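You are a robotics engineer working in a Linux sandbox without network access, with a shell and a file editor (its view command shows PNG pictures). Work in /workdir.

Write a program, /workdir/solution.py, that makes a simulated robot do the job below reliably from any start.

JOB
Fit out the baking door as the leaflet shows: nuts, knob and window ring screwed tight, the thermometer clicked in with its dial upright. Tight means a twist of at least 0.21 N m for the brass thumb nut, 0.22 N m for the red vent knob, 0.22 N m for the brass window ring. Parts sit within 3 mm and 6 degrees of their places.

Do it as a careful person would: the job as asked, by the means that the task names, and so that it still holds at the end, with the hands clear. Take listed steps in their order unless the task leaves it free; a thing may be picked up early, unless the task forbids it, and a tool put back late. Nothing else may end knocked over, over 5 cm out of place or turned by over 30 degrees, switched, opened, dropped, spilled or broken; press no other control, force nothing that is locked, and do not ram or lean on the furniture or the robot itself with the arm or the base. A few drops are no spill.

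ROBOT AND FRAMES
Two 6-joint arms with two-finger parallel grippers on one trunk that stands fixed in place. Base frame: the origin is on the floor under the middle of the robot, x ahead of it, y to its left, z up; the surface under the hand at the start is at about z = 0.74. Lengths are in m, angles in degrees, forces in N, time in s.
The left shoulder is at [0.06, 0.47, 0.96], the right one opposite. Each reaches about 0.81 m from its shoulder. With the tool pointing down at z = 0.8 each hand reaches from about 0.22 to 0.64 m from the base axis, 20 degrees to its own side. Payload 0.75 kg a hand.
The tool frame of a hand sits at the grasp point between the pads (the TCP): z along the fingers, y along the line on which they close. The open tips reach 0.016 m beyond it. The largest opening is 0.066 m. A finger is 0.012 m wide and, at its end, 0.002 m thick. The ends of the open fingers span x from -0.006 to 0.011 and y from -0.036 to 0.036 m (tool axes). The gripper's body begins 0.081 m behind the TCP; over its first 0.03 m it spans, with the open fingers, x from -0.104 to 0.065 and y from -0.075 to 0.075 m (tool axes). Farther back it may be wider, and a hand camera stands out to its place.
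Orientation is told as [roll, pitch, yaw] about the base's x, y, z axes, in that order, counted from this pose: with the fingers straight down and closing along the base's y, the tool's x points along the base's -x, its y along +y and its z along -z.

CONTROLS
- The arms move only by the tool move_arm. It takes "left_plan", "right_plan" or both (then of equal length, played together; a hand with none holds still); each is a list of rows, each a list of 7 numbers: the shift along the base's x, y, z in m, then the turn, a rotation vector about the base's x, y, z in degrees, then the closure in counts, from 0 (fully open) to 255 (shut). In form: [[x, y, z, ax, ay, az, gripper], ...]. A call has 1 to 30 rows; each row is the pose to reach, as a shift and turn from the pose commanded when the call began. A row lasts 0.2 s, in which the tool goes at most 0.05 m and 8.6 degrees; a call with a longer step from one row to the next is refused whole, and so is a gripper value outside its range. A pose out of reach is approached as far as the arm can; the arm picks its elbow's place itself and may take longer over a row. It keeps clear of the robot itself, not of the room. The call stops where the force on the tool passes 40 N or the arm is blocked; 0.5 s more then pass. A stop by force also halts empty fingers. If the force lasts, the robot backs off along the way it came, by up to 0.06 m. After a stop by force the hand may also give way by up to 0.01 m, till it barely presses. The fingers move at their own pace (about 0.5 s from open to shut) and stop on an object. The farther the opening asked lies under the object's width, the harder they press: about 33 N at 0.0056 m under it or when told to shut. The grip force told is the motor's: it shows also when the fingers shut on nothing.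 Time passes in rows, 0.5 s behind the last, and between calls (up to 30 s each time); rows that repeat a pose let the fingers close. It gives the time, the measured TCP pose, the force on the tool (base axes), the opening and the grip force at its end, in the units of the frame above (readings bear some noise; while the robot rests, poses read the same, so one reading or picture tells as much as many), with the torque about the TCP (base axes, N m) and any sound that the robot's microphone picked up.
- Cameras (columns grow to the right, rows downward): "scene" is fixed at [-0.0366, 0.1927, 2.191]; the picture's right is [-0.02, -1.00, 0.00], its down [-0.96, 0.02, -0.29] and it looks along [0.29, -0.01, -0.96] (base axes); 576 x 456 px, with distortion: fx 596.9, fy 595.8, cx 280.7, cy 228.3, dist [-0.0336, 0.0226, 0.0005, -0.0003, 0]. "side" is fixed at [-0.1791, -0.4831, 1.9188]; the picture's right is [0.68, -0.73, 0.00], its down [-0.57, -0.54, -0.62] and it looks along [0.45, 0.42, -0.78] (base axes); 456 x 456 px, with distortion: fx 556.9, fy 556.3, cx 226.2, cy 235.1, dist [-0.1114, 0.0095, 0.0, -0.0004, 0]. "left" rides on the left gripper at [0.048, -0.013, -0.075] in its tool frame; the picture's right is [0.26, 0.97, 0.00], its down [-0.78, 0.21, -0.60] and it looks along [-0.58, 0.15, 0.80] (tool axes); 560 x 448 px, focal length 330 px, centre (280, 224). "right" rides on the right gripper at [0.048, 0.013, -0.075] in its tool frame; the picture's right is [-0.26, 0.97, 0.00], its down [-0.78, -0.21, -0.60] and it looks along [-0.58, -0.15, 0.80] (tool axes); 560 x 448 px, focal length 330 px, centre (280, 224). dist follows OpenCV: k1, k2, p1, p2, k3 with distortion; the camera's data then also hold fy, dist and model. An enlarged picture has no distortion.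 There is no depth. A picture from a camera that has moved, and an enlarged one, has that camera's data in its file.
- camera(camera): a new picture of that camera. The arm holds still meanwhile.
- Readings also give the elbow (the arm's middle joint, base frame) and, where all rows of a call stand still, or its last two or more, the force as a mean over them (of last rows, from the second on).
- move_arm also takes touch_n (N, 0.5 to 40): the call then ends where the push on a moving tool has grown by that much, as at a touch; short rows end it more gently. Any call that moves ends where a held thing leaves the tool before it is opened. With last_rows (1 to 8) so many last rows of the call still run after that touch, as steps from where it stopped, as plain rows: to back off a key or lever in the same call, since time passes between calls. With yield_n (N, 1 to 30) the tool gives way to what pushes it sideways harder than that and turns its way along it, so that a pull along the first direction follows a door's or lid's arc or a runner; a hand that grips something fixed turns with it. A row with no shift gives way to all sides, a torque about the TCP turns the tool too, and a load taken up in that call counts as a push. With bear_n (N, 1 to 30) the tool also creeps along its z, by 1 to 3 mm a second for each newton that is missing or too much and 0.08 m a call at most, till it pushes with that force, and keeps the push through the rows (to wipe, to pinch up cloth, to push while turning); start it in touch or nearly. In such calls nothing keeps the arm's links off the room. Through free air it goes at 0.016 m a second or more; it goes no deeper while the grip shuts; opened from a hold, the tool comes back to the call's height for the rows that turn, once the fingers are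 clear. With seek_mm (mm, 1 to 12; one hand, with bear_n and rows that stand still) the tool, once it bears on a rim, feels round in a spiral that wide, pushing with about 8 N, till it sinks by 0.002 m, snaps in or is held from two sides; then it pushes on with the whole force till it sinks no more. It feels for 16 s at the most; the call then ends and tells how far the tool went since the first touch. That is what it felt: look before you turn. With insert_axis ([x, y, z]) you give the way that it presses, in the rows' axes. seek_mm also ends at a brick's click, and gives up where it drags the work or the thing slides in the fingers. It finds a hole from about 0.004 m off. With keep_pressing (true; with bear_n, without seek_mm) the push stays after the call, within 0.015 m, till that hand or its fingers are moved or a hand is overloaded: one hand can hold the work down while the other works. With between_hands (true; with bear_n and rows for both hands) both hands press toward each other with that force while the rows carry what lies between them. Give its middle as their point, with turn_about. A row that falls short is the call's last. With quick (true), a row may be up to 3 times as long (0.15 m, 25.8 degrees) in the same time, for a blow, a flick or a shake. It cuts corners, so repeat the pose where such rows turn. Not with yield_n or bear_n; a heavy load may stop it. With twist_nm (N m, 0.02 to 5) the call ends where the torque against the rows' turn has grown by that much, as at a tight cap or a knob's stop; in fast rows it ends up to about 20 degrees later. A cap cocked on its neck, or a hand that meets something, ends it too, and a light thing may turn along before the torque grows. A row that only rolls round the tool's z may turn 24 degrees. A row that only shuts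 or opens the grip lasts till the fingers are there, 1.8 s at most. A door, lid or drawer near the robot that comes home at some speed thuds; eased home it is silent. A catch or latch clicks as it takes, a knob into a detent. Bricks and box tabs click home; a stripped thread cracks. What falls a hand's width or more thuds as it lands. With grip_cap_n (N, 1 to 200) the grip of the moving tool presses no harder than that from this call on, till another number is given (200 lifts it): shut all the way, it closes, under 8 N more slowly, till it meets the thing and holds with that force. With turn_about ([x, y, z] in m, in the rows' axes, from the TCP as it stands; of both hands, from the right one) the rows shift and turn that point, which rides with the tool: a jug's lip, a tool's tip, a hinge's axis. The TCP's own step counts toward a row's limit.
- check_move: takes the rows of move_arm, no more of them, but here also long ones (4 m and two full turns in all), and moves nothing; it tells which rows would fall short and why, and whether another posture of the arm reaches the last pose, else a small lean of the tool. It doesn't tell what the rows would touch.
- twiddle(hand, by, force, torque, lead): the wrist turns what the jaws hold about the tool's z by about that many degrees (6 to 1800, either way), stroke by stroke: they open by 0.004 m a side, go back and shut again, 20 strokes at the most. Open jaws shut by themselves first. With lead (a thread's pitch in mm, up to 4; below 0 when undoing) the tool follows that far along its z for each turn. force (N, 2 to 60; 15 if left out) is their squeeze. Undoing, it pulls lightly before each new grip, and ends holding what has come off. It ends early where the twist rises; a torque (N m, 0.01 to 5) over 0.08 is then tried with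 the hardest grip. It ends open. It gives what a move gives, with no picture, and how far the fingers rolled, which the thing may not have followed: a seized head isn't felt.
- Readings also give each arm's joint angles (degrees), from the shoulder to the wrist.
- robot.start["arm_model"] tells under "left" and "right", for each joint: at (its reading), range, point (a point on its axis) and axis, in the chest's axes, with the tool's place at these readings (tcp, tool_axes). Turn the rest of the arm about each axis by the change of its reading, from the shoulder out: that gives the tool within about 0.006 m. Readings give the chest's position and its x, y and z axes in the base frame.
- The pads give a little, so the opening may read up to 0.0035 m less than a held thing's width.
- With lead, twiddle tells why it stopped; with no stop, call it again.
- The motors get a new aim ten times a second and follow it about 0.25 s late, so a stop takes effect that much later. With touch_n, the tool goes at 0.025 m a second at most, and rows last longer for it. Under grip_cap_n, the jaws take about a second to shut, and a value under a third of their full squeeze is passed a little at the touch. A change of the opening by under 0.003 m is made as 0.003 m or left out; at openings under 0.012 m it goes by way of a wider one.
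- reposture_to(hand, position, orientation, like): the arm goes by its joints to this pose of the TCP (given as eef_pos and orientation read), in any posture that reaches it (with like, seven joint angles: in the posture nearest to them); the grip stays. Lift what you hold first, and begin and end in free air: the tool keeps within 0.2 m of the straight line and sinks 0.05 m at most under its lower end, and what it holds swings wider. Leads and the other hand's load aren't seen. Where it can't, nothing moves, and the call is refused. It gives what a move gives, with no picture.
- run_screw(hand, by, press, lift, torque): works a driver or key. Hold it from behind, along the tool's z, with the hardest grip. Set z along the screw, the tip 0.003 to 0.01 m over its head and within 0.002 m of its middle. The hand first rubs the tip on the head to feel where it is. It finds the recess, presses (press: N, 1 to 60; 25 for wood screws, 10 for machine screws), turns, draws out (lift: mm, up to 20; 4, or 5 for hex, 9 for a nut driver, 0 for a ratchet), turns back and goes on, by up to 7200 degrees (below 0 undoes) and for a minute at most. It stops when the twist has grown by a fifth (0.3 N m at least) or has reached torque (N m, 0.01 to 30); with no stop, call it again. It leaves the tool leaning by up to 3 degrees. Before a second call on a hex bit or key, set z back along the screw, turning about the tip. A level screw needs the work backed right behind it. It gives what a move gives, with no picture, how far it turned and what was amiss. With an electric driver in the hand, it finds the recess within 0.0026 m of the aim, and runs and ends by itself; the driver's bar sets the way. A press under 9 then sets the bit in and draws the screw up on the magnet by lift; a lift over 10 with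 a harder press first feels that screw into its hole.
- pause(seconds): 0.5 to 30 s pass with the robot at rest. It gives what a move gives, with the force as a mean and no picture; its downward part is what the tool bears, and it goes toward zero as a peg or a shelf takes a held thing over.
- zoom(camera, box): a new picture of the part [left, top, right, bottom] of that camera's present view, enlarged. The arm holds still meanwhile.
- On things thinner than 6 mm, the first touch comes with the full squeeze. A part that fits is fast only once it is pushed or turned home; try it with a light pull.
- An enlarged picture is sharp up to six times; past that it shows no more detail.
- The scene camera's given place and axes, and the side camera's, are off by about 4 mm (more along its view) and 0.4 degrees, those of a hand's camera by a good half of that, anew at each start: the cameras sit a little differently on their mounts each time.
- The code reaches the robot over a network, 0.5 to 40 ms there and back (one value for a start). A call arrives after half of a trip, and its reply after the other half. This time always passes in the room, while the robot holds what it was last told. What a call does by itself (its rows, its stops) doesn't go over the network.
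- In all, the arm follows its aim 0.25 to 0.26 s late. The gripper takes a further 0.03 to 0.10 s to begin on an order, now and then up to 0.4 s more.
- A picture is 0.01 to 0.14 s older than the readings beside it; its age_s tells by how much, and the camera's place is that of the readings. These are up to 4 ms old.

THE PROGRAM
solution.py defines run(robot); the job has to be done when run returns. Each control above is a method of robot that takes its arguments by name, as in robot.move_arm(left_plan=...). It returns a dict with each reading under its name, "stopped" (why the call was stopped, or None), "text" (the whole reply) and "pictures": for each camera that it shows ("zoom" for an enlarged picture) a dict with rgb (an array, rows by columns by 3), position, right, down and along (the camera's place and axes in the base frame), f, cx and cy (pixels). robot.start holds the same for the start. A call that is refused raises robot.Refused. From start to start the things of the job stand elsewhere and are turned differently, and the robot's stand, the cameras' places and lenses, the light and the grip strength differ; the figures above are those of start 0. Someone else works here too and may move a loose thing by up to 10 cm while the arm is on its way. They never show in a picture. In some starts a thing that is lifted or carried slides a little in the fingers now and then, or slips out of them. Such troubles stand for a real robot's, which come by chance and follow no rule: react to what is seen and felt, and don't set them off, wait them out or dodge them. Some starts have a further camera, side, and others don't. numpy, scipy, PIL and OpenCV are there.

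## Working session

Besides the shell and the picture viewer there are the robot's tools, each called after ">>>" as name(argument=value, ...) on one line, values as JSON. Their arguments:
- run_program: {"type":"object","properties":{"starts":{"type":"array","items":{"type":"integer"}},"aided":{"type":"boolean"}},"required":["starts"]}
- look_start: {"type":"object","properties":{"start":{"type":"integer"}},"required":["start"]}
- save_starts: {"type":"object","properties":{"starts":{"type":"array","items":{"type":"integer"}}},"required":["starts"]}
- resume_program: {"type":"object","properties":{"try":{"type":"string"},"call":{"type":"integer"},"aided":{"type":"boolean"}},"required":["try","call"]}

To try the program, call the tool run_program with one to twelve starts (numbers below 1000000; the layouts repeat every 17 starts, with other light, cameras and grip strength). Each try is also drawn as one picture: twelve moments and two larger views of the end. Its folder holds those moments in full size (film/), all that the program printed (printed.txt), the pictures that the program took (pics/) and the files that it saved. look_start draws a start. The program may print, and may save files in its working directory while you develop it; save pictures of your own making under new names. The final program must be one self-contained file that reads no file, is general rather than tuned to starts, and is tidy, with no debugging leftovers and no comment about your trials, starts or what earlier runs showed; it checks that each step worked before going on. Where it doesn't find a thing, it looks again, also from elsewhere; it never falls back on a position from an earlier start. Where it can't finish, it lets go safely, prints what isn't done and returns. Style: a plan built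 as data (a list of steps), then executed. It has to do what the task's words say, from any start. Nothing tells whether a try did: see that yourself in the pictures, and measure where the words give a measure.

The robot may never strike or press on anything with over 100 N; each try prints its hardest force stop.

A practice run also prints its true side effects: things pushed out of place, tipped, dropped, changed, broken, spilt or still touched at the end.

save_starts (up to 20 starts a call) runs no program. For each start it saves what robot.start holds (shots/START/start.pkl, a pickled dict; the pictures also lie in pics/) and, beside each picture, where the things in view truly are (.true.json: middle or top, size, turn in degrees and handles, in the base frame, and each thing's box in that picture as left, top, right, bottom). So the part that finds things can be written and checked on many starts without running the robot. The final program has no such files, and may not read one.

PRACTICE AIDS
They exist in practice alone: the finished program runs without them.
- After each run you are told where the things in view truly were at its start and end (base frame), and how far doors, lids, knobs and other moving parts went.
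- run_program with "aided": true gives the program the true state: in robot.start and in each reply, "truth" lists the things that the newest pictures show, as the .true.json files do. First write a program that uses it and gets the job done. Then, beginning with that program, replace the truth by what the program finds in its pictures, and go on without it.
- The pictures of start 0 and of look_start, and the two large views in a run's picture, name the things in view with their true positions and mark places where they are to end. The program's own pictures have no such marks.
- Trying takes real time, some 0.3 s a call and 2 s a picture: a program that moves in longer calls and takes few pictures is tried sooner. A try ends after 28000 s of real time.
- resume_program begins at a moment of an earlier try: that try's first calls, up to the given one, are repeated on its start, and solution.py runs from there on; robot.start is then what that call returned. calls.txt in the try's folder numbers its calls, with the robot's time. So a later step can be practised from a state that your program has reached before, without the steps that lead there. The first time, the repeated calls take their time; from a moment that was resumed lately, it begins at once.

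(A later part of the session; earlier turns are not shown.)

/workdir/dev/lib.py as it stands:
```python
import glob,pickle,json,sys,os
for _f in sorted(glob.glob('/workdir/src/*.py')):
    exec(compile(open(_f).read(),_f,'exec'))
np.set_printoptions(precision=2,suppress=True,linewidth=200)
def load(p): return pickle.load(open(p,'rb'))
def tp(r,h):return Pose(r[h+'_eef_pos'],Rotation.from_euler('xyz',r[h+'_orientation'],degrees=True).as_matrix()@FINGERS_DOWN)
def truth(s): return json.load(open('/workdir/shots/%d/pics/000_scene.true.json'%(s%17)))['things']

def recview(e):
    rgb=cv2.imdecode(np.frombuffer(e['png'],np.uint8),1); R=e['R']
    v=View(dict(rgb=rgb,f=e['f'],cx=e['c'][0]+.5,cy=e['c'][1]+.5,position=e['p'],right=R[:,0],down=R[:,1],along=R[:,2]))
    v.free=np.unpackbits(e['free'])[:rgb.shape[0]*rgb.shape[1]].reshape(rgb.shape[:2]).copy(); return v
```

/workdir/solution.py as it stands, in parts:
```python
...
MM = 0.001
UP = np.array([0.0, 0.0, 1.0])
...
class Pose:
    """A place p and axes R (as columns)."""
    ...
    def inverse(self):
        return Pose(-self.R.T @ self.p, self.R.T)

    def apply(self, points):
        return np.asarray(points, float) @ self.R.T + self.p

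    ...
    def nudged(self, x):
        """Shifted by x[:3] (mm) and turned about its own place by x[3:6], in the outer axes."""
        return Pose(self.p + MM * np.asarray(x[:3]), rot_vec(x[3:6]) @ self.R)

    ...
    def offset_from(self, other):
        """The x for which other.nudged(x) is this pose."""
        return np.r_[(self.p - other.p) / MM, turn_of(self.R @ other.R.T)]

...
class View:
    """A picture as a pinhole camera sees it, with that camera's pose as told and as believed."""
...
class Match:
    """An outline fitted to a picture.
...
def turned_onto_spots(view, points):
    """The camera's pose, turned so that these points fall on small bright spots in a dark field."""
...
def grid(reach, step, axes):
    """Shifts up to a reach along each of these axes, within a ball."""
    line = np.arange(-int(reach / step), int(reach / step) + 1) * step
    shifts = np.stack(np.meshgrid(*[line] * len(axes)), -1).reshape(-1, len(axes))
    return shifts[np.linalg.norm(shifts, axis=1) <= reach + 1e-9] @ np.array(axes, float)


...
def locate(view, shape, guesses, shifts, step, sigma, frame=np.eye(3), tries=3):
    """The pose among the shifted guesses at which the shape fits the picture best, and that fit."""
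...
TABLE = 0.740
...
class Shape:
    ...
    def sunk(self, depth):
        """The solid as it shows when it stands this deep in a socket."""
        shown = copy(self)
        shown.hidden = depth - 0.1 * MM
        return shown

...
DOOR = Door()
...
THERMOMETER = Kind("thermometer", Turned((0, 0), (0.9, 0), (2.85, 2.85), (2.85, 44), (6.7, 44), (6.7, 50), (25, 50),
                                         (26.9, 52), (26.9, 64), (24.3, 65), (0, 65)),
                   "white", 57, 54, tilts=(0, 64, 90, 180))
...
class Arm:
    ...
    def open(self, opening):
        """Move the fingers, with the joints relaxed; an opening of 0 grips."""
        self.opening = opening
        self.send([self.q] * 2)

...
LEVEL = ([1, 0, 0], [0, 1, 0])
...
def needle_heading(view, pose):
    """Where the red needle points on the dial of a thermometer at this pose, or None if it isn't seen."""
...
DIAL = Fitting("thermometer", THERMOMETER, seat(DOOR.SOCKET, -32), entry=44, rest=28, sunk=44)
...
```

>>> run_program(starts=[1003,1014,1018,1010])

```text
start 1003: the program ran to its end; ended at 1541 s after 957 calls; force stops 0; side effects: none; picture: runs/021_start1003/film.png
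truly, at the start (base frame, m): long ceramic spacer middle [0.608, 0.334, 0.758], turned 108.0 degrees; long ceramic spacer middle [0.339, 0.422, 0.758], turned -89.0 degrees; wooden handle bar middle [0.468, 0.562, 0.751], turned -90.0 degrees; steel vent disc middle [0.297, -0.085, 0.749], turned -71.0 degrees; short brass collar middle [0.409, -0.129, 0.748], turned -66.0 degrees; round sight glass middle [0.608, 0.2, 0.746], turned 107.0 degrees; stepped ceramic bush middle [0.367, -0.202, 0.754], turned -124.0 degrees; brass thumb nut middle [0.274, 0.436, 0.748], turned 132.0 degrees; brass thumb nut middle [0.563, 0.534, 0.748], turned 62.0 degrees; red vent knob middle [0.586, -0.221, 0.75], turned 122.0 degrees; brass window ring middle [0.438, -0.053, 0.752], turned 103.0 degrees; oven thermometer middle [0.332, 0.56, 0.756], turned 158.0 degrees; baking door middle [0.395, 0.19, 0.791], turned -90.0 degrees; leaflet middle [0.761, 0.272, 0.873], turned -93.0 degrees
truly, at the end (base frame, m): long ceramic spacer middle [0.38, 0.114, 0.79], turned 19.0 degrees; long ceramic spacer middle [0.38, 0.265, 0.79], turned -104.0 degrees; wooden handle bar middle [0.38, 0.19, 0.819], turned 90.0 degrees; steel vent disc middle [0.294, 0.19, 0.781], turned 90.0 degrees; short brass collar middle [0.295, 0.19, 0.798], turned 70.0 degrees; round sight glass middle [0.475, 0.125, 0.79], turned 70.0 degrees; stepped ceramic bush middle [0.475, 0.255, 0.774], turned -64.0 degrees; brass thumb nut middle [0.38, 0.115, 0.838], turned 62.0 degrees; brass thumb nut middle [0.38, 0.265, 0.838], turned 26.0 degrees; red vent knob middle [0.295, 0.19, 0.816], turned 81.0 degrees; brass window ring middle [0.475, 0.125, 0.789], turned 130.0 degrees; oven thermometer middle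 [0.475, 0.255, 0.777], turned -91.0 degrees; red sealing ring middle [0.35, -0.88, 0.755], turned -90.0 degrees
fit thermometer: the thermometer does not go in
The door is fitted out.

start 1014: the program ran to its end; ended at 1880 s after 1114 calls; force stops 0; side effects: none; picture: runs/021_start1014/film.png
truly, at the start (base frame, m): long ceramic spacer middle [0.59, 0.315, 0.758], turned 167.0 degrees; long ceramic spacer middle [0.39, 0.555, 0.758], turned -75.0 degrees; wooden handle bar middle [0.652, 0.467, 0.751], turned -44.0 degrees; steel vent disc middle [0.499, -0.379, 0.749], turned 4.0 degrees; short brass collar middle [0.332, -0.236, 0.748], turned -123.0 degrees; round sight glass middle [0.444, -0.151, 0.746], turned -131.0 degrees; stepped ceramic bush middle [0.661, -0.16, 0.754], turned 170.0 degrees; brass thumb nut middle [0.521, 0.381, 0.748], turned -132.0 degrees; brass thumb nut middle [0.397, 0.38, 0.748], turned 59.0 degrees; red vent knob middle [0.553, -0.165, 0.75], turned -2.0 degrees; brass window ring middle [0.615, -0.405, 0.752], turned -112.0 degrees; oven thermometer middle [0.46, 0.485, 0.778], turned -90.0 degrees; baking door middle [0.495, 0.09, 0.791], turned -90.0 degrees
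truly, at the end (base frame, m): long ceramic spacer middle [0.48, 0.014, 0.79], turned 138.0 degrees; long ceramic spacer middle [0.48, 0.165, 0.79], turned -125.0 degrees; wooden handle bar middle [0.48, 0.09, 0.819], turned -90.0 degrees; steel vent disc middle [0.396, 0.09, 0.781], turned 90.0 degrees; round sight glass middle [0.574, 0.025, 0.79], turned 180.0 degrees; stepped ceramic bush middle [0.575, 0.155, 0.774], turned 155.0 degrees; brass thumb nut middle [0.48, 0.015, 0.838], turned -177.0 degrees; brass thumb nut middle [0.48, 0.165, 0.838], turned 32.0 degrees; red vent knob middle [0.395, 0.09, 0.816], turned 20.0 degrees; brass window ring middle [0.575, 0.025, 0.789], turned -155.0 degrees; oven thermometer middle [0.575, 0.155, 0.777], turned -90.0 degrees
The door is fitted out.

start 1018: the program ran to its end; ended at 1809 s after 1105 calls; force stops 0; side effects: none; picture: runs/021_start1018/film.png
truly, at the start (base frame, m): long ceramic spacer middle [0.292, 0.308, 0.758], turned -17.0 degrees; long ceramic spacer middle [0.453, 0.266, 0.758], turned -146.0 degrees; wooden handle bar middle [0.491, 0.48, 0.751], turned -61.0 degrees; steel vent disc middle [0.35, -0.228, 0.749], turned 146.0 degrees; short brass collar middle [0.448, -0.308, 0.748], turned 147.0 degrees; round sight glass middle [0.49, -0.36, 0.746], turned 177.0 degrees; stepped ceramic bush middle [0.365, -0.335, 0.754], turned -154.0 degrees; brass thumb nut middle [0.523, 0.284, 0.748], turned -63.0 degrees; brass thumb nut middle [0.625, 0.428, 0.748], turned -152.0 degrees; red vent knob middle [0.661, -0.301, 0.75], turned 112.0 degrees; brass window ring middle [0.503, -0.229, 0.752], turned 15.0 degrees; oven thermometer middle [0.323, 0.528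, 0.767], turned 132.0 degrees; baking door middle [0.445, 0.04, 0.791], turned -90.0 degrees; leaflet middle [0.772, 0.123, 0.873], turned -86.0 degrees
truly, at the end (base frame, m): long ceramic spacer middle [0.43, -0.035, 0.79], turned -139.0 degrees; wooden handle bar middle [0.43, 0.04, 0.819], turned -90.0 degrees; steel vent disc middle [0.345, 0.041, 0.781], turned 180.0 degrees; short brass collar middle [0.345, 0.04, 0.798], turned 168.0 degrees; round sight glass middle [0.525, -0.025, 0.79], turned -173.0 degrees; stepped ceramic bush middle [0.525, 0.104, 0.774], turned -120.0 degrees; brass thumb nut middle [0.43, 0.115, 0.838], turned -153.0 degrees; brass thumb nut middle [0.43, -0.035, 0.838], turned 138.0 degrees; red vent knob middle [0.345, 0.04, 0.816], turned 147.0 degrees; brass window ring middle [0.525, -0.025, 0.789], turned 18.0 degrees; oven thermometer middle [0.525, 0.105, 0.777], turned -88.0 degrees; red sealing ring middle [0.4, -1.03, 0.755], turned -90.0 degrees
turn upright thermometer: the dial cannot be read
The door is fitted out.

start 1010: the program ran to its end; ended at 1428 s after 909 calls; force stops 0; side effects: none; picture: runs/021_start1010/film.png
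truly, at the start (base frame, m): long ceramic spacer middle [0.247, 0.277, 0.758], turned 31.0 degrees; long ceramic spacer middle [0.393, 0.249, 0.758], turned -92.0 degrees; wooden handle bar middle [0.602, 0.335, 0.751], turned 168.0 degrees; steel vent disc middle [0.6, -0.323, 0.749], turned -100.0 degrees; short brass collar middle [0.23, -0.478, 0.748], turned -135.0 degrees; round sight glass middle [0.471, -0.308, 0.746], turned -123.0 degrees; stepped ceramic bush middle [0.62, -0.142, 0.754], turned 80.0 degrees; brass thumb nut middle [0.297, 0.239, 0.748], turned -164.0 degrees; brass thumb nut middle [0.544, 0.412, 0.748], turned -24.0 degrees; red vent knob middle [0.463, -0.469, 0.75], turned 68.0 degrees; brass window ring middle [0.375, -0.265, 0.752], turned 172.0 degrees; oven thermometer middle [0.382, 0.319, 0.767], turned 96.0 degrees; baking door middle [0.395, -0.01, 0.791], turned -90.0 degrees; leaflet middle [0.758, -0.033, 0.873], turned -90.0 degrees
truly, at the end (base frame, m): long ceramic spacer middle [0.38, -0.085, 0.79], turned 135.0 degrees; long ceramic spacer middle [0.38, 0.065, 0.79], turned -108.0 degrees; wooden handle bar middle [0.38, -0.01, 0.819], turned 90.0 degrees; steel vent disc middle [0.294, -0.009, 0.781], turned -90.0 degrees; short brass collar middle [0.295, -0.009, 0.798], turned -15.0 degrees; round sight glass middle [0.474, -0.076, 0.79], turned -98.0 degrees; stepped ceramic bush middle [0.475, 0.054, 0.774], turned 89.0 degrees; brass thumb nut middle [0.38, 0.065, 0.838], turned 162.0 degrees; brass thumb nut middle [0.379, -0.085, 0.838], turned 176.0 degrees; red vent knob middle [0.295, -0.009, 0.816], turned 60.0 degrees; brass window ring middle [0.474, -0.075, 0.789], turned 122.0 degrees; oven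 thermometer middle [0.475, 0.055, 0.777], turned -90.0 degrees; red sealing ring middle [0.35, -1.08, 0.755], turned -90.0 degrees
The door is fitted out.
```

View /workdir/runs/021_start1003/film.png

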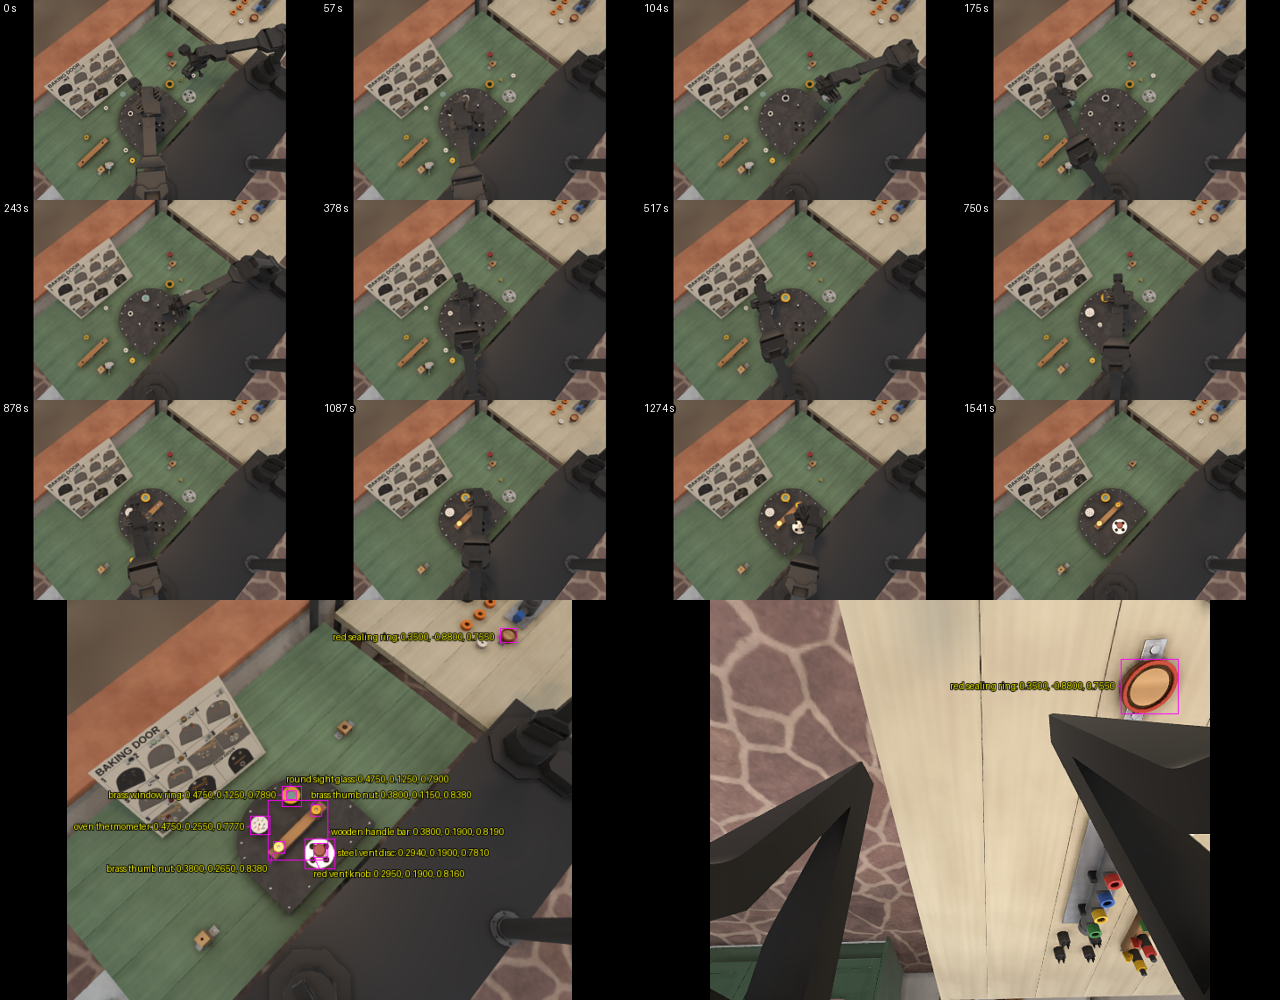

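```bash
cd /workdir; ls runs/021_start1003 runs/021_start1003/film; ls runs/021_start1003/pics | wc -l; head -c 1500 runs/021_start1003/calls.txt; echo; grep -n -i -E "snap|click|crack|thud|slid|slip" runs/021_start10*/calls.txt | cut -c1-220 | head -40; cat runs/021_start1003/printed.txt; df -h /workdir | tail -1
```

```text
runs/021_start1003:
calls.txt
film
film.png
pics
printed.txt
solution.py

runs/021_start1003/film:
00_0s.png
01_57s.png
02_104s.png
03_175s.png
04_243s.png
05_378s.png
06_517s.png
07_750s.png
08_878s.png
09_1087s.png
10_1274s.png
11_1541s.png
322
1 0.8 s reposture_to
2 1.5 s reposture_to
3 7.3 s move_arm
4 13.8 s move_arm
5 14.5 s move_arm
6 14.6 s zoom
7 14.6 s zoom
8 14.6 s zoom
9 14.6 s zoom
10 14.7 s zoom
11 14.7 s zoom
12 14.7 s zoom
13 14.7 s zoom
14 21.9 s move_arm
15 21.9 s camera
16 23.8 s move_arm
17 23.8 s camera
18 26.4 s move_arm
19 26.4 s camera
20 31.3 s move_arm
21 31.3 s camera
22 38.0 s move_arm
23 43.3 s move_arm
24 43.3 s camera
25 50.1 s move_arm
26 56.6 s move_arm
27 58.5 s move_arm
28 58.5 s camera
29 63.7 s move_arm
30 67.0 s move_arm
31 73.3 s move_arm
32 76.0 s move_arm
33 76.0 s camera
34 77.5 s move_arm
35 77.5 s camera
36 80.3 s move_arm
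37 80.3 s camera
38 85.2 s move_arm
39 85.2 s camera
40 91.8 s move_arm
41 97.0 s move_arm
42 97.0 s camera
43 103.5 s move_arm
44 110.1 s move_arm
45 112.0 s move_arm
46 112.0 s camera
47 116.3 s move_arm
48 116.4 s camera
49 120.6 s move_arm
50 120.6 s camera
51 127.7 s move_arm
52 129.1 s move_arm
53 135.7 s move_arm
54 137.2 s move_arm
55 137.2 s zoom
56 137.8 s zoom
57 141.8 s move_arm
58 143.1 s move_arm
59 143.1 s zoom
60 148.3 s move_arm
61 148.3 s zoom
62 155.4 s move_arm
63 155.4 s zoom
64 163.5 s move_arm
65 164.6 s move_arm
66 164.7 s zoom
67 164.7 s zoom
68 164.8 s zoom
69 164.8 s zoom
70 164.8 s zoom
71 164.8 s zoom
72 164.9 s zoom
73 164.9 s zoom
74 175.2 s move_arm
75 176.7 s move_arm
76 176.7 s zoom
77 178.1 s move_arm
78 180.0 s move_arm
79 181.9 s move_arm
80 183.8 s move_arm
81 184.9 s move_arm
82 185.6 s move_arm
83 186.5 s move_arm
84
fit thermometer: the thermometer does not go in
The door is fitted out.
/dev/vda        252G  2.6G   79G   4% /
```

```bash
cd /workdir && for r in runs/021_* runs/017_start68 runs/017_start88 runs/020_start85; do echo $r; stat -c '%y %n' $r/solution.py $r/calls.txt $r/film.png; ls -lt --time-style=full-iso $r/pics | sed -n '2p;$p' | cut -c30-; done; uptime; nproc; ps aux --sort=-%cpu | head -5 | cut -c1-200
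```

```text
runs/021_start1003
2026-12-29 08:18:45.671385458 +0000 runs/021_start1003/solution.py
1970-01-01 00:00:00.000000000 +0000 runs/021_start1003/calls.txt
1970-01-01 00:00:00.000000000 +0000 runs/021_start1003/film.png
96 1970-01-01 00:00:00.000000000 +0000 000_left.json
43 1970-01-01 00:00:00.000000000 +0000 938_zoom.png
runs/021_start1010
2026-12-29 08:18:46.084162762 +0000 runs/021_start1010/solution.py
1970-01-01 00:00:00.000000000 +0000 runs/021_start1010/calls.txt
1970-01-01 00:00:00.000000000 +0000 runs/021_start1010/film.png
97 1970-01-01 00:00:00.000000000 +0000 000_left.json
44 1970-01-01 00:00:00.000000000 +0000 864_zoom.png
runs/021_start1014
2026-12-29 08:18:45.288177757 +0000 runs/021_start1014/solution.py
1970-01-01 00:00:00.000000000 +0000 runs/021_start1014/calls.txt
1970-01-01 00:00:00.000000000 +0000 runs/021_start1014/film.png
96 1970-01-01 00:00:00.000000000 +0000 000_left.json
57 1970-01-01 00:00:00.000000000 +0000 994_zoom.png
runs/021_start1018
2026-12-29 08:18:43.806662426 +0000 runs/021_start1018/solution.py
1970-01-01 00:00:00.000000000 +0000 runs/021_start1018/calls.txt
1970-01-01 00:00:00.000000000 +0000 runs/021_start1018/film.png
97 1970-01-01 00:00:00.000000000 +0000 000_left.json
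62 1970-01-01 00:00:00.000000000 +0000 992_right.png
runs/017_start68
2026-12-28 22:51:57.281055178 +0000 runs/017_start68/solution.py
1970-01-01 00:00:00.000000000 +0000 runs/017_start68/calls.txt
1970-01-01 00:00:00.000000000 +0000 runs/017_start68/film.png
runs/017_start88
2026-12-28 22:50:58.920499048 +0000 runs/017_start88/solution.py
1970-01-01 00:00:00.000000000 +0000 runs/017_start88/calls.txt
1970-01-01 00:00:00.000000000 +0000 runs/017_start88/film.png
runs/020_start85
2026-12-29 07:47:49.141594167 +0000 runs/020_start85/solution.py
1970-01-01 00:00:00.000000000 +0000 runs/020_start85/calls.txt
1970-01-01 00:00:00.000000000 +0000 runs/020_start85/film.png
98 1970-01-01 00:00:00.000000000 +0000 000_left.json
12 1970-01-01 00:00:00.000000000 +0000 250_zoom.png
 11:10:13 up  3:56,  0 users,  load average: 0.00, 0.00, 0.00
2
USER       PID %CPU %MEM    VSZ   RSS TTY      STAT START   TIME COMMAND
root       435  0.4  0.0      0     0 ?        I    07:13   0:58 [kdamond.0]
root         1  0.3  0.3  65676 13428 ?        S<Ll 07:13   0:50 /process_api --firecracker-init --addr 0.0.0.0:2024 --max-ws-buffer-size 32768 --block-local-connections --log-vsock-port 5002 --contro
root      1957  0.0  0.0      0     0 ?        I    08:18   0:00 [kworker/0:1-cgroup_pidlist_destroy]ls: cannot access 'runs/017_start68/pics': No such file or directory
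ls: cannot access 'runs/017_start88/pics': No such file or directory
```

```bash
cd /workdir && cat /tmp/m1.py; ls runs/021_start1003/pics | grep png | sed -n '60,110p' | tr '\n' ' '; echo; ls runs/021_start1018/pics | grep png | tr '\n' ' ' | cut -c1-3000
```

```text
exec(open('/workdir/dev/lib.py').read())
run,tag,lo,hi=sys.argv[1],sys.argv[2],int(sys.argv[3]),int(sys.argv[4])
seen={}
for e in load('/workdir/runs/%s/rec.pkl'%run):
    if e['tag']==tag and lo<=e['n']<=hi and e['n'] not in seen: seen[e['n']]=e
ims=[]
for e in list(seen.values())[:8]:
    v=recview(e);im=np.uint8(255*(v.rgb/255)**.7)
    if e.get('px') is not None and len(sys.argv)>5:
        for q,g in zip(e['px'],e['good']):cv2.circle(im,tuple(int(x) for x in q),2,(0,255,0) if g else (0,0,255),-1)
    im=cv2.resize(im,(450,360));cv2.putText(im,'%d %s'%(e['n'],e.get('how')),(5,20),0,.6,(255,255,0),1);ims.append(im)
while len(ims)<8:ims.append(ims[0]*0)
cv2.imwrite('/tmp/n1.png',np.vstack([np.hstack(ims[:4]),np.hstack(ims[4:])])[...,::-1])
313_zoom.png 314_zoom.png 315_zoom.png 316_zoom.png 317_zoom.png 318_zoom.png 319_zoom.png 323_zoom.png 334_zoom.png 335_left.png 348_zoom.png 349_left.png 366_zoom.png 367_left.png 382_zoom.png 383_left.png 403_zoom.png 420_zoom.png 421_zoom.png 422_zoom.png 423_zoom.png 424_zoom.png 425_zoom.png 426_zoom.png 427_zoom.png 430_zoom.png 440_zoom.png 441_left.png 457_left.png 458_zoom.png 461_left.png 462_zoom.png 463_zoom.png 474_zoom.png 479_zoom.png 484_left.png 485_zoom.png 506_left.png 507_zoom.png 508_zoom.png 512_zoom.png 519_zoom.png 520_left.png 537_left.png 538_zoom.png 542_zoom.png 554_zoom.png 555_left.png 569_left.png 570_zoom.png 574_zoom.png 
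000_left.png 000_right.png 000_scene.png 000_side.png 008_zoom.png 009_zoom.png 010_zoom.png 011_zoom.png 012_zoom.png 013_zoom.png 014_zoom.png 015_zoom.png 018_left.png 020_left.png 022_left.png 025_left.png 029_left.png 035_left.png 041_right.png 043_right.png 046_right.png 048_right.png 053_right.png 059_right.png 064_zoom.png 076_zoom.png 077_right.png 093_right.png 094_zoom.png 099_zoom.png 1008_right.png 1009_zoom.png 1013_zoom.png 1023_zoom.png 1024_right.png 1041_right.png 1042_zoom.png 1047_zoom.png 1057_zoom.png 1058_right.png 1072_right.png 1073_zoom.png 1079_left.png 1080_zoom.png 112_zoom.png 129_zoom.png 138_zoom.png 139_left.png 156_left.png 157_zoom.png 165_zoom.png 176_zoom.png 177_right.png 195_right.png 196_zoom.png 204_left.png 205_zoom.png 422_zoom.png 423_zoom.png 424_zoom.png 425_zoom.png 426_zoom.png 427_zoom.png 428_zoom.png 429_zoom.png 434_zoom.png 444_zoom.png 454_zoom.png 466_zoom.png 467_left.png 483_left.png 484_zoom.png 488_left.png 489_zoom.png 490_zoom.png 509_zoom.png 510_zoom.png 519_zoom.png 520_zoom.png 521_zoom.png 522_zoom.png 523_zoom.png 524_zoom.png 525_zoom.png 526_zoom.png 530_left.png 531_zoom.png 533_left.png 534_zoom.png 536_left.png 537_zoom.png 539_left.png 540_zoom.png 543_zoom.png 544_zoom.png 545_zoom.png 546_zoom.png 547_zoom.png 548_zoom.png 549_zoom.png 550_zoom.png 554_left.png 555_zoom.png 556_zoom.png 570_zoom.png 575_zoom.png 579_zoom.png 584_left.png 585_zoom.png 605_left.png 606_zoom.png 607_zoom.png 611_zoom.png 619_zoom.png 620_left.png 637_left.png 638_zoom.png 643_zoom.png 654_zoom.png 655_left.png 673_left.png 674_zoom.png 679_zoom.png 687_zoom.png 688_left.png 704_left.png 705_zoom.png 708_zoom.png 722_zoom.png 723_left.png 737_left.png 738_zoom.png 740_left.png 741_zoom.png 841_zoom.png 842_zoom.png 843_zoom.png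 844_zoom.png 845_zoom.png 846_zoom.png 847_zoom.png 848_zoom.png 851_zoom.png 858_zoom.png 859_left.png 875_left.png 876_zoom.png 881_right.png 882_zoom.png 969_zoom.png 970_zoom.png 971_zoom.png 972_zoom.png 973_zoom.png 974_zoom.png 975_zoom.png 976_zoom.png 979_zoom.png 991_zoom.png 992_right.png 
```

```bash
cd /workdir && cat > /tmp/mp.py <<'E'
import sys,glob,cv2,numpy as np
run=sys.argv[1];ns=[int(x) for x in sys.argv[3:]]
ims=[]
for n in ns:
    f=glob.glob('/workdir/runs/%s/pics/%03d_*.png'%(run,n))[0]
    im=cv2.imread(f);im=np.uint8(255*(im/255)**.8);im=cv2.resize(im,(450,360));cv2.putText(im,str(n),(5,20),0,.6,(0,255,255),1);ims.append(im)
while len(ims)%4:ims.append(ims[0]*0)
cv2.imwrite(sys.argv[2],np.vstack([np.hstack(ims[i:i+4]) for i in range(0,len(ims),4)]))
E
python3 /tmp/mp.py 021_start1003 /tmp/a.png 323 334 335 348 366 382 403 430 440 441 457 458
python3 /tmp/mp.py 021_start1018 /tmp/b.png 484 489 490 509 510 531 534 537 540 555 556 570; sed -n '320,460p' runs/021_start1003/calls.txt | tr '\n' ';' | sed 's/move_arm/m/g'
```

```text
320 516.5 s m;321 517.4 s m;322 518.1 s m;323 519.4 s m;324 519.4 s zoom;325 519.6 s camera;326 520.6 s m;327 522.5 s m;328 523.6 s m;329 525.5 s m;330 527.4 s m;331 529.3 s m;332 530.2 s m;333 531.1 s m;334 532.0 s m;335 533.8 s m;336 534.5 s m;337 535.4 s m;338 536.1 s m;339 537.4 s m;340 537.4 s zoom;341 537.6 s camera;342 539.0 s m;343 540.9 s m;344 541.8 s m;345 543.7 s m;346 545.6 s m;347 547.5 s m;348 549.5 s m;349 550.4 s m;350 551.3 s m;351 552.2 s m;352 553.9 s m;353 554.6 s m;354 555.5 s m;355 556.2 s m;356 557.5 s m;357 558.6 s m;358 563.5 s m;359 565.2 s m;360 565.2 s zoom;361 566.4 s m;362 568.3 s m;363 569.2 s m;364 570.1 s m;365 571.0 s m;366 572.7 s m;367 573.6 s m;368 575.4 s m;369 576.1 s reposture_to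;370 577.0 s m;371 578.1 s m;372 578.8 s reposture_to;373 580.0 s m;374 586.5 s m;375 587.4 s m;376 587.5 s zoom;377 587.5 s zoom;378 587.5 s zoom;379 587.6 s zoom;380 587.6 s zoom;381 587.6 s zoom;382 587.6 s zoom;383 587.7 s zoom;384 594.8 s m;385 595.9 s m;386 595.9 s zoom;387 597.2 s m;388 599.1 s m;389 601.0 s m;390 603.3 s m;391 604.7 s m;392 606.7 s m;393 609.6 s m;394 610.9 s m;395 610.9 s zoom;396 610.9 s camera;397 611.8 s m;398 613.7 s m;399 615.7 s m;400 617.6 s m;401 619.5 s m;402 621.4 s m;403 623.3 s m;404 624.2 s m;405 625.1 s m;406 626.2 s m;407 627.1 s m;408 628.0 s m;409 628.9 s m;410 629.8 s m;411 631.5 s m;412 631.5 s camera;413 631.7 s zoom;414 636.6 s m;415 637.5 s m;416 637.5 s camera;417 637.7 s zoom;418 637.7 s zoom;419 638.7 s m;420 640.6 s m;421 642.5 s m;422 643.8 s m;423 644.5 s m;424 648.6 s m;425 650.0 s m;426 653.1 s m;427 654.0 s m;428 654.0 s zoom;429 654.8 s m;430 656.2 s m;431 656.9 s m;432 657.8 s m;433 657.8 s zoom;434 658.7 s m;435 660.4 s m;436 661.7 s m;437 662.6 s m;438 662.6 s camera;439 663.0 s zoom;440 663.9 s m;441 665.8 s m;442 667.7 s m;443 668.6 s m;444 669.5 s m;445 670.5 s m;446 672.2 s m;447 673.9 s m;448 675.6 s m;449 677.3 s m;450 679.0 s m;451 680.7 s m;452 682.4 s m;453 684.1 s m;454 685.9 s m;455 686.8 s m;456 688.5 s m;457 690.7 s m;458 691.8 s m;459 691.8 s camera;460 692.0 s zoom;
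```

View /tmp/a.png

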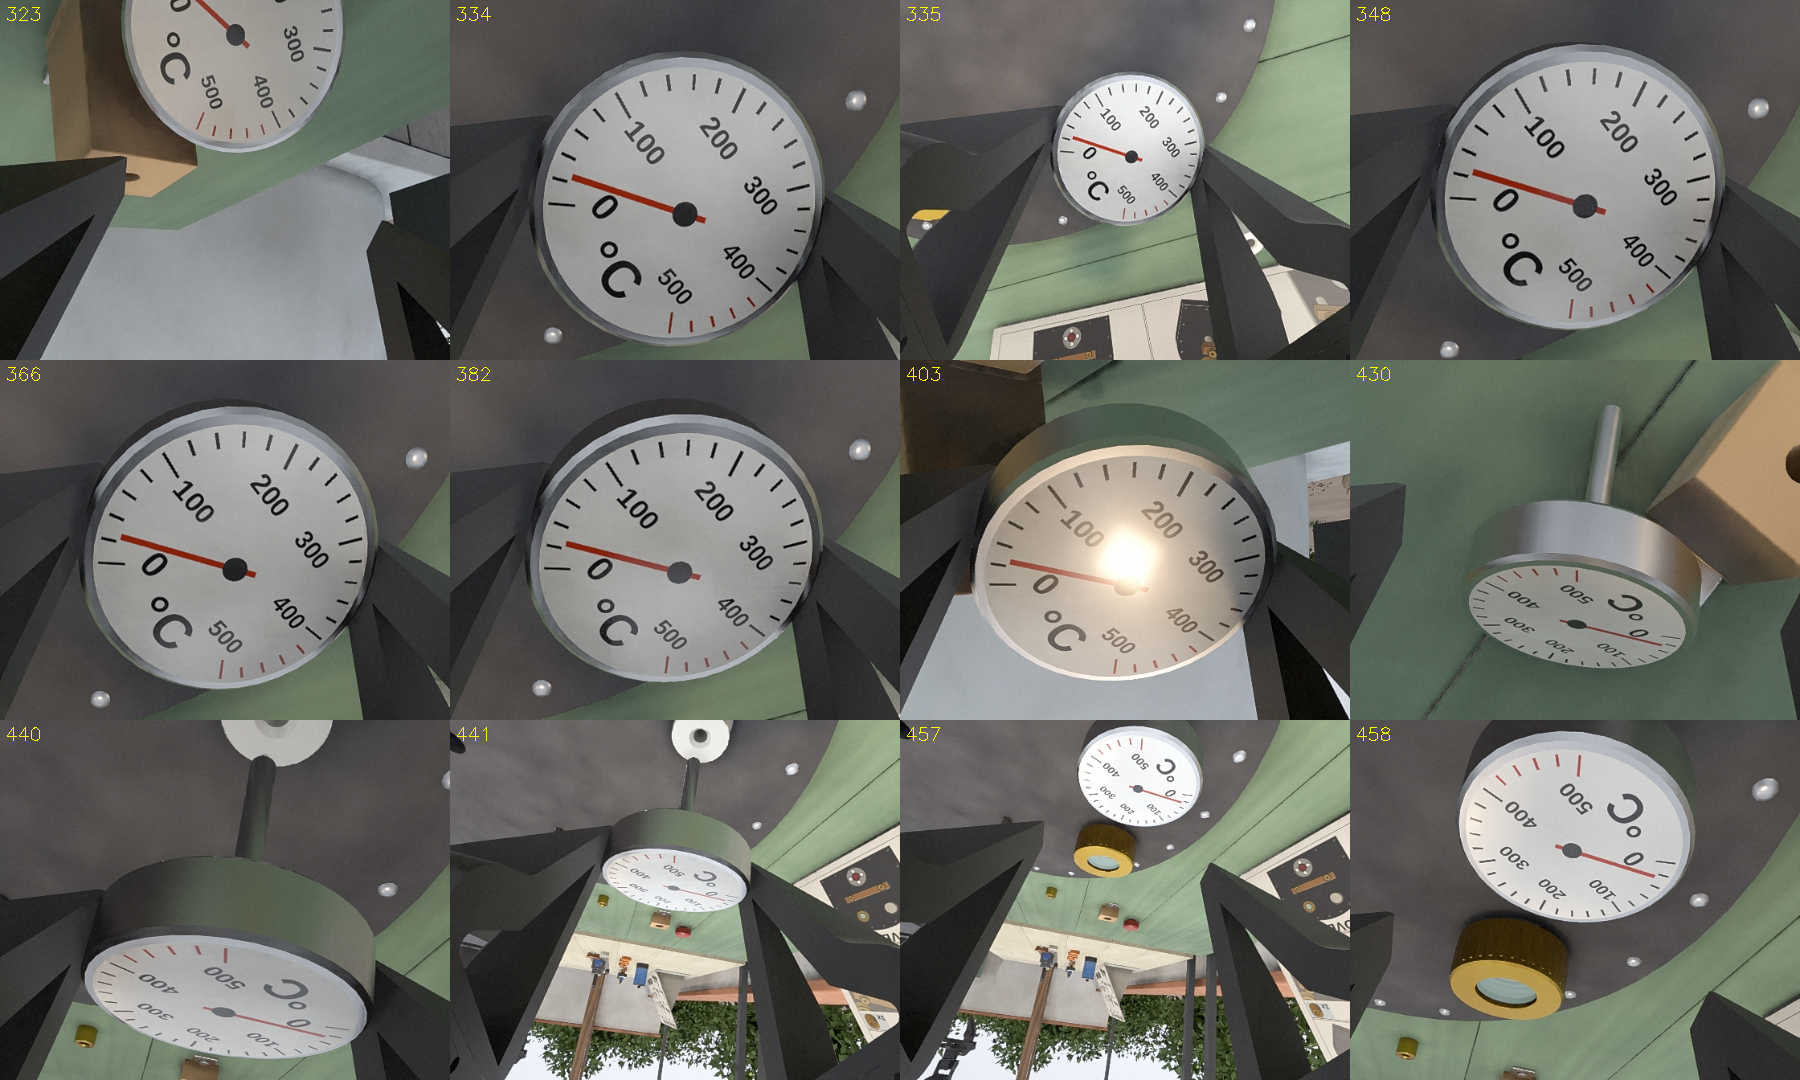

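View /tmp/b.png

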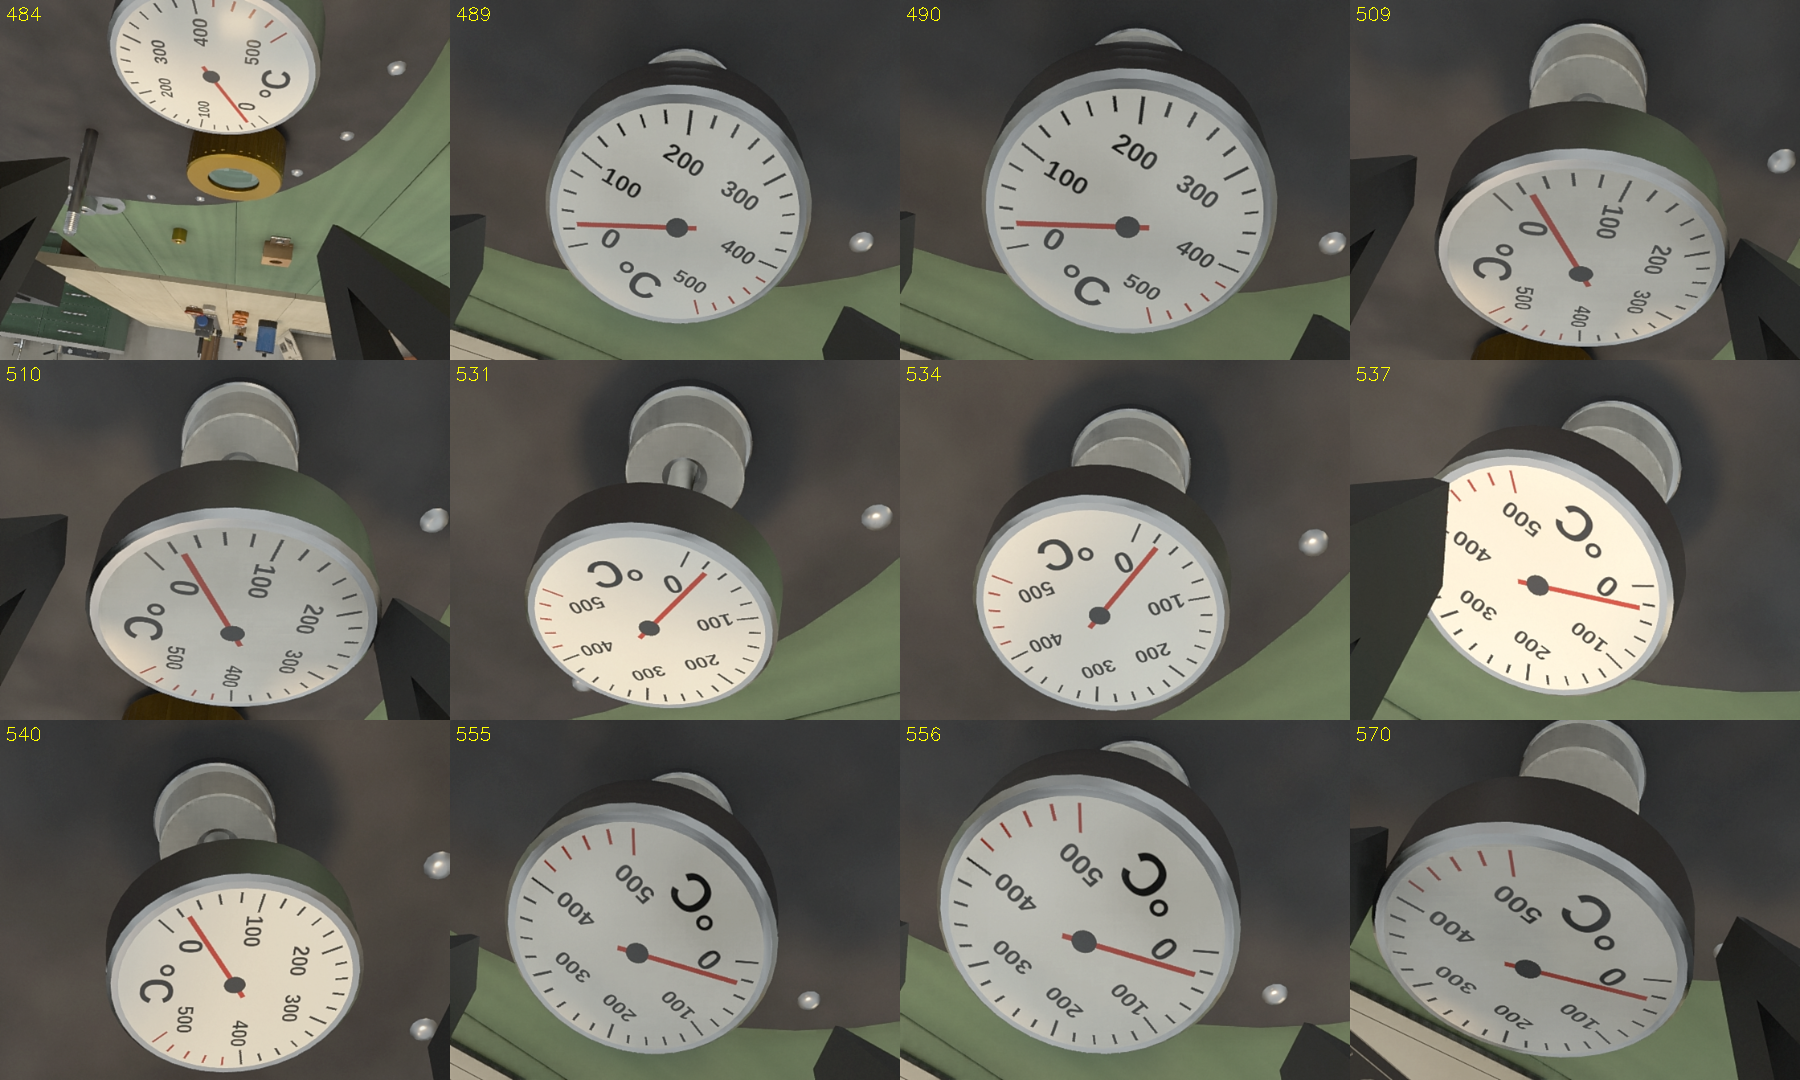

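```bash
cd /workdir && export OMP_NUM_THREADS=1 && for r in 015 016 017; do python3 dev/ev.py $r 2>/dev/null | grep -o -E "^[0-9]+|thermometer [^;]*" | tr '\n' ' '; echo; done | cut -c1-2500; cat runs/021_start1018/pics/531_zoom.json; sed -n '395,500p' runs/021_start1018/calls.txt | tr '\n' ';' | sed 's/move_arm/m/g'
```

```text
34 thermometer !!no hand can bring the thermometer to its p thermometer to its p thermometer to its p thermometer to its p 38 thermometer l90t90 L-1 l40t90 sh0.53 L12 L15 L12 L13 !!the thermometer does not go in ['fit', 'fe thermometer snap 40 thermometer l32t64 sh0.33 sh0.34 sh0.36 sh0.44 sh0.37 SEARCH l48t90 sh0.55 L12 !!the left arm is held up ['fit', 'fetch', ' thermometer snap 42 thermometer l90t90 L0 l40t90 L16 DOORT4 L15 L16 L18 !!the thermometer does not go in ['fit', 'fe thermometer does not go in ['fit', 'fe thermometer does not go in ['fit', 'fe 43 thermometer l56t90 l88t90 L-1 l48t90 L18 L17 !!the left arm is held up ['fit', 'fetch', ' 44 thermometer l32t64 sh0.31 sh0.40 sh0.39 sh0.35 sh0.41 SEARCH l48t90 L18 L17 L17 L18 !!the thermometer does not go in ['fit', 'fe 45 thermometer l16 L14 L13 !!the left arm cannot reach that far ['fit', 46 47 thermometer l90t90 L-0 l40t90 !!the left arm stopped in row 6 (left hand): 48 thermometer l56t90 L19 L19 !!the left arm is held up ['fit', 'fetch', ' thermometer does not go in ['fit', 'fe 50 thermometer l90t90 L0 l40t90 L18 !!the left arm is held up ['fit', 'fetch', ' thermometer does not go in ['fit', 'fe thermometer does not go in ['fit', 'fe 54 thermometer l90t90 L-2 l40t90 L12 !!the left arm is held up ['fit', 'fetch', ' thermometer snap 
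51 thermometer l90t64 L-1 l48t90 L17 h21 thermometer snap 53 thermometer l32t64 sh0.39 sh0.46 L46 L24 h23 thermometer snap 55 57 thermometer l48t90 sh0.59 L24 h26 thermometer snap 58 61 thermometer l56t90 L28 h27 thermometer snap 62 thermometer l16 L24 h? h22 thermometer !!the left arm stopped in row 4 (left hand): thermometer did not click in ['click'] 63 64 thermometer l90t90 sh0.57 L0 l40t90 L26 h27 thermometer snap 65 thermometer l56t90 L21 h21 thermometer snap 66 thermometer l90t90 L-0 l44t90 L27 h27 thermometer snap 71 
68 thermometer l90t64 L-1 l48t90 L26 h25 thermometer L24 snap 69 thermometer l56t90 sh0.58 L28 h27 thermometer L27 snap 70 thermometer l48t90 L20 h20 thermometer L18 snap 72 thermometer l90t90 L0 l44t90 L27 h27 thermometer L21 snap 75 thermometer l56t90 L26 h26 thermometer L27 snap 77 thermometer l56t90 L27 h26 thermometer L27 snap 78 thermometer l32t64 sh0.25 sh0.33 sh0.35 sh0.34 sh0.36 AGAIN l56t90 L25 h25 thermometer L21 snap 79 thermometer l16 L26 h26 thermometer L22 snap 80 thermometer l36t64 L27 h27 thermometer L25 snap 82 thermometer l56t90 L25 h25 thermometer L25 snap 83 thermometer l90t90 L-1 l44t90 L26 h28 h27 thermometer !!the dial cannot be read ['turn_upright', ' thermometer L19 snap 88 thermometer l90t90 L-0 l44t90 sh0.47 L21 h20 thermometer L19 snap 
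{"position": [0.3929, 0.1672, 1.0026], "right": [0.3005, 0.9461, -0.1204], "down": [0.592, -0.086, 0.8013], "along": [0.7478, -0.3121, -0.5859], "f": 1316.6, "cx": 286.8, "cy": 564.5, "age_s": 0.045}395 674.0 s m;396 675.3 s m;397 676.9 s m;398 676.9 s zoom;399 677.8 s m;400 679.8 s m;401 680.7 s m;402 681.6 s m;403 682.5 s m;404 683.5 s m;405 685.2 s m;406 689.1 s m;407 690.2 s m;408 690.2 s zoom;409 691.5 s m;410 693.6 s m;411 695.5 s m;412 697.4 s m;413 699.8 s m;414 700.5 s m;415 701.9 s m;416 703.7 s m;417 708.6 s m;418 709.5 s m;419 710.6 s m;420 710.7 s zoom;421 711.0 s camera;422 712.4 s m;423 714.4 s m;424 716.3 s m;425 718.2 s m;426 720.1 s m;427 722.1 s m;428 723.0 s m;429 723.9 s m;430 724.9 s m;431 726.0 s m;432 726.9 s m;433 727.8 s m;434 728.8 s m;435 730.6 s m;436 730.6 s camera;437 730.9 s zoom;438 737.9 s m;439 741.2 s m;440 742.2 s m;441 742.2 s camera;442 742.4 s zoom;443 742.5 s zoom;444 743.6 s m;445 745.5 s m;446 747.4 s m;447 749.4 s m;448 751.3 s m;449 753.2 s m;450 754.7 s m;451 755.5 s m;452 756.9 s m;453 762.0 s m;454 763.0 s m;455 767.3 s m;456 768.2 s m;457 768.9 s m;458 770.4 s m;459 775.5 s m;460 777.0 s m;461 777.0 s zoom;462 777.0 s zoom;463 778.0 s m;464 779.5 s m;465 780.3 s reposture_to;466 781.2 s m;467 782.3 s m;468 783.1 s reposture_to;469 789.7 s m;470 790.8 s m;471 790.9 s zoom;472 790.9 s zoom;473 791.0 s zoom;474 791.0 s zoom;475 791.0 s zoom;476 791.1 s zoom;477 791.1 s zoom;478 791.1 s zoom;479 799.2 s m;480 800.0 s m;481 800.0 s camera;482 800.2 s zoom;483 801.7 s m;484 801.7 s camera;485 801.9 s zoom;486 804.8 s m;487 804.8 s camera;488 805.1 s zoom;489 810.0 s m;490 810.0 s camera;491 810.3 s zoom;492 815.1 s m;493 816.6 s m;494 816.7 s zoom;495 816.7 s zoom;496 816.8 s zoom;497 816.8 s zoom;498 816.8 s zoom;499 816.9 s zoom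;500 816.9 s zoom;
```

```bash
cd /workdir && export OMP_NUM_THREADS=1 && cat > /tmp/r1.py <<'E'
import json,glob,sys
exec(open('/workdir/solution.py').read())
def pic(run,n):
    f=glob.glob('/workdir/runs/%s/pics/%03d_*.png'%(run,n))[0]
    d=json.load(open(f[:-4]+'.json'));d['rgb']=cv2.imread(f)[...,::-1].copy()
    d.setdefault('f',d.get('fx'));return View(d)
run='021_start1018';door=Pose([.445,.04,TABLE])
for a,bs in ((483,[484]),(488,[489,490]),(530,[531]),(533,[534]),(536,[537]),(539,[540]),(554,[555,556]),(584,[585])):
    v=pic(run,a)
    v.pose=turned_onto_spots(v,door.apply(DOOR.RIVETS))
    m=Match(v,DOOR.outline,lambda x:v.pose.nudged(x).inverse()@door,[12,12,12,3,3,3],(14,9,6,3,2))
    P=v.pose.nudged(m.x)
    for b in bs:
        z=pic(run,b);z.pose=P@(v.told.inverse()@z.told)
        seatp=door@DIAL.seat;shape=THERMOMETER.shape.sunk(44*MM)
        shifts=np.vstack([grid(4.2*MM,.7*MM,LEVEL)+r*UP for r in np.arange(0,45*MM,.5*MM)])
        pose,mm=locate(z,shape,[seatp],shifts,.8*MM,[1.5,1.5,3,1.5,1.5,3])
        print(a,b,'door %.2f %d'%(m.share,m.count),'share %.2f %d'%(mm.share,mm.count),np.round(pose.offset_from(seatp),1),needle_heading(z,Pose(pose.p)))
E
python3 /tmp/r1.py
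```

```text
483 484 door 0.60 140 share 0.84 86 [ 0.   0.1 26.6 -0.4 -0.8 -0. ] -61.31827029547992
488 489 door 0.63 71 share 0.84 121 [-0.   0.3 26.7 -0.1 -1.1  0. ] -60.55845317697533
488 490 door 0.63 71 share 0.85 122 [-0.   0.3 26.7 -0.1 -1.1  0. ] -60.463839881235884
530 531 door 0.49 110 share 0.31 48 [ 0.4 -3.7 28.9  0.7  0.  -0. ] 118.950612334444
533 534 door 0.46 99 share 0.30 45 [ 0.2 -4.4 30.2 -0.   0.3 -0. ] 119.92523959883432
536 537 door 0.66 118 share 0.22 33 [ 1.9 -3.8 27.6 -0.4  0.1  0. ] 117.95362830804704
539 540 door 0.47 188 share 0.34 51 [ 1.4 -3.6 28.3  0.8  0.2 -0. ] 123.2150961788839
554 555 door 0.64 71 share 0.38 55 [ 2.2 -3.6 27.7 -0.1  0.4 -0. ] 117.8093346889449
554 556 door 0.64 71 share 0.33 48 [ 2.3 -3.6 27.7 -0.   0.2  0. ] 117.80928041142353
584 585 door 0.37 69 share 0.39 56 [ 4.7  1.6 28.6 -0.4 -0.5 -0. ] 121.13647493211086
```

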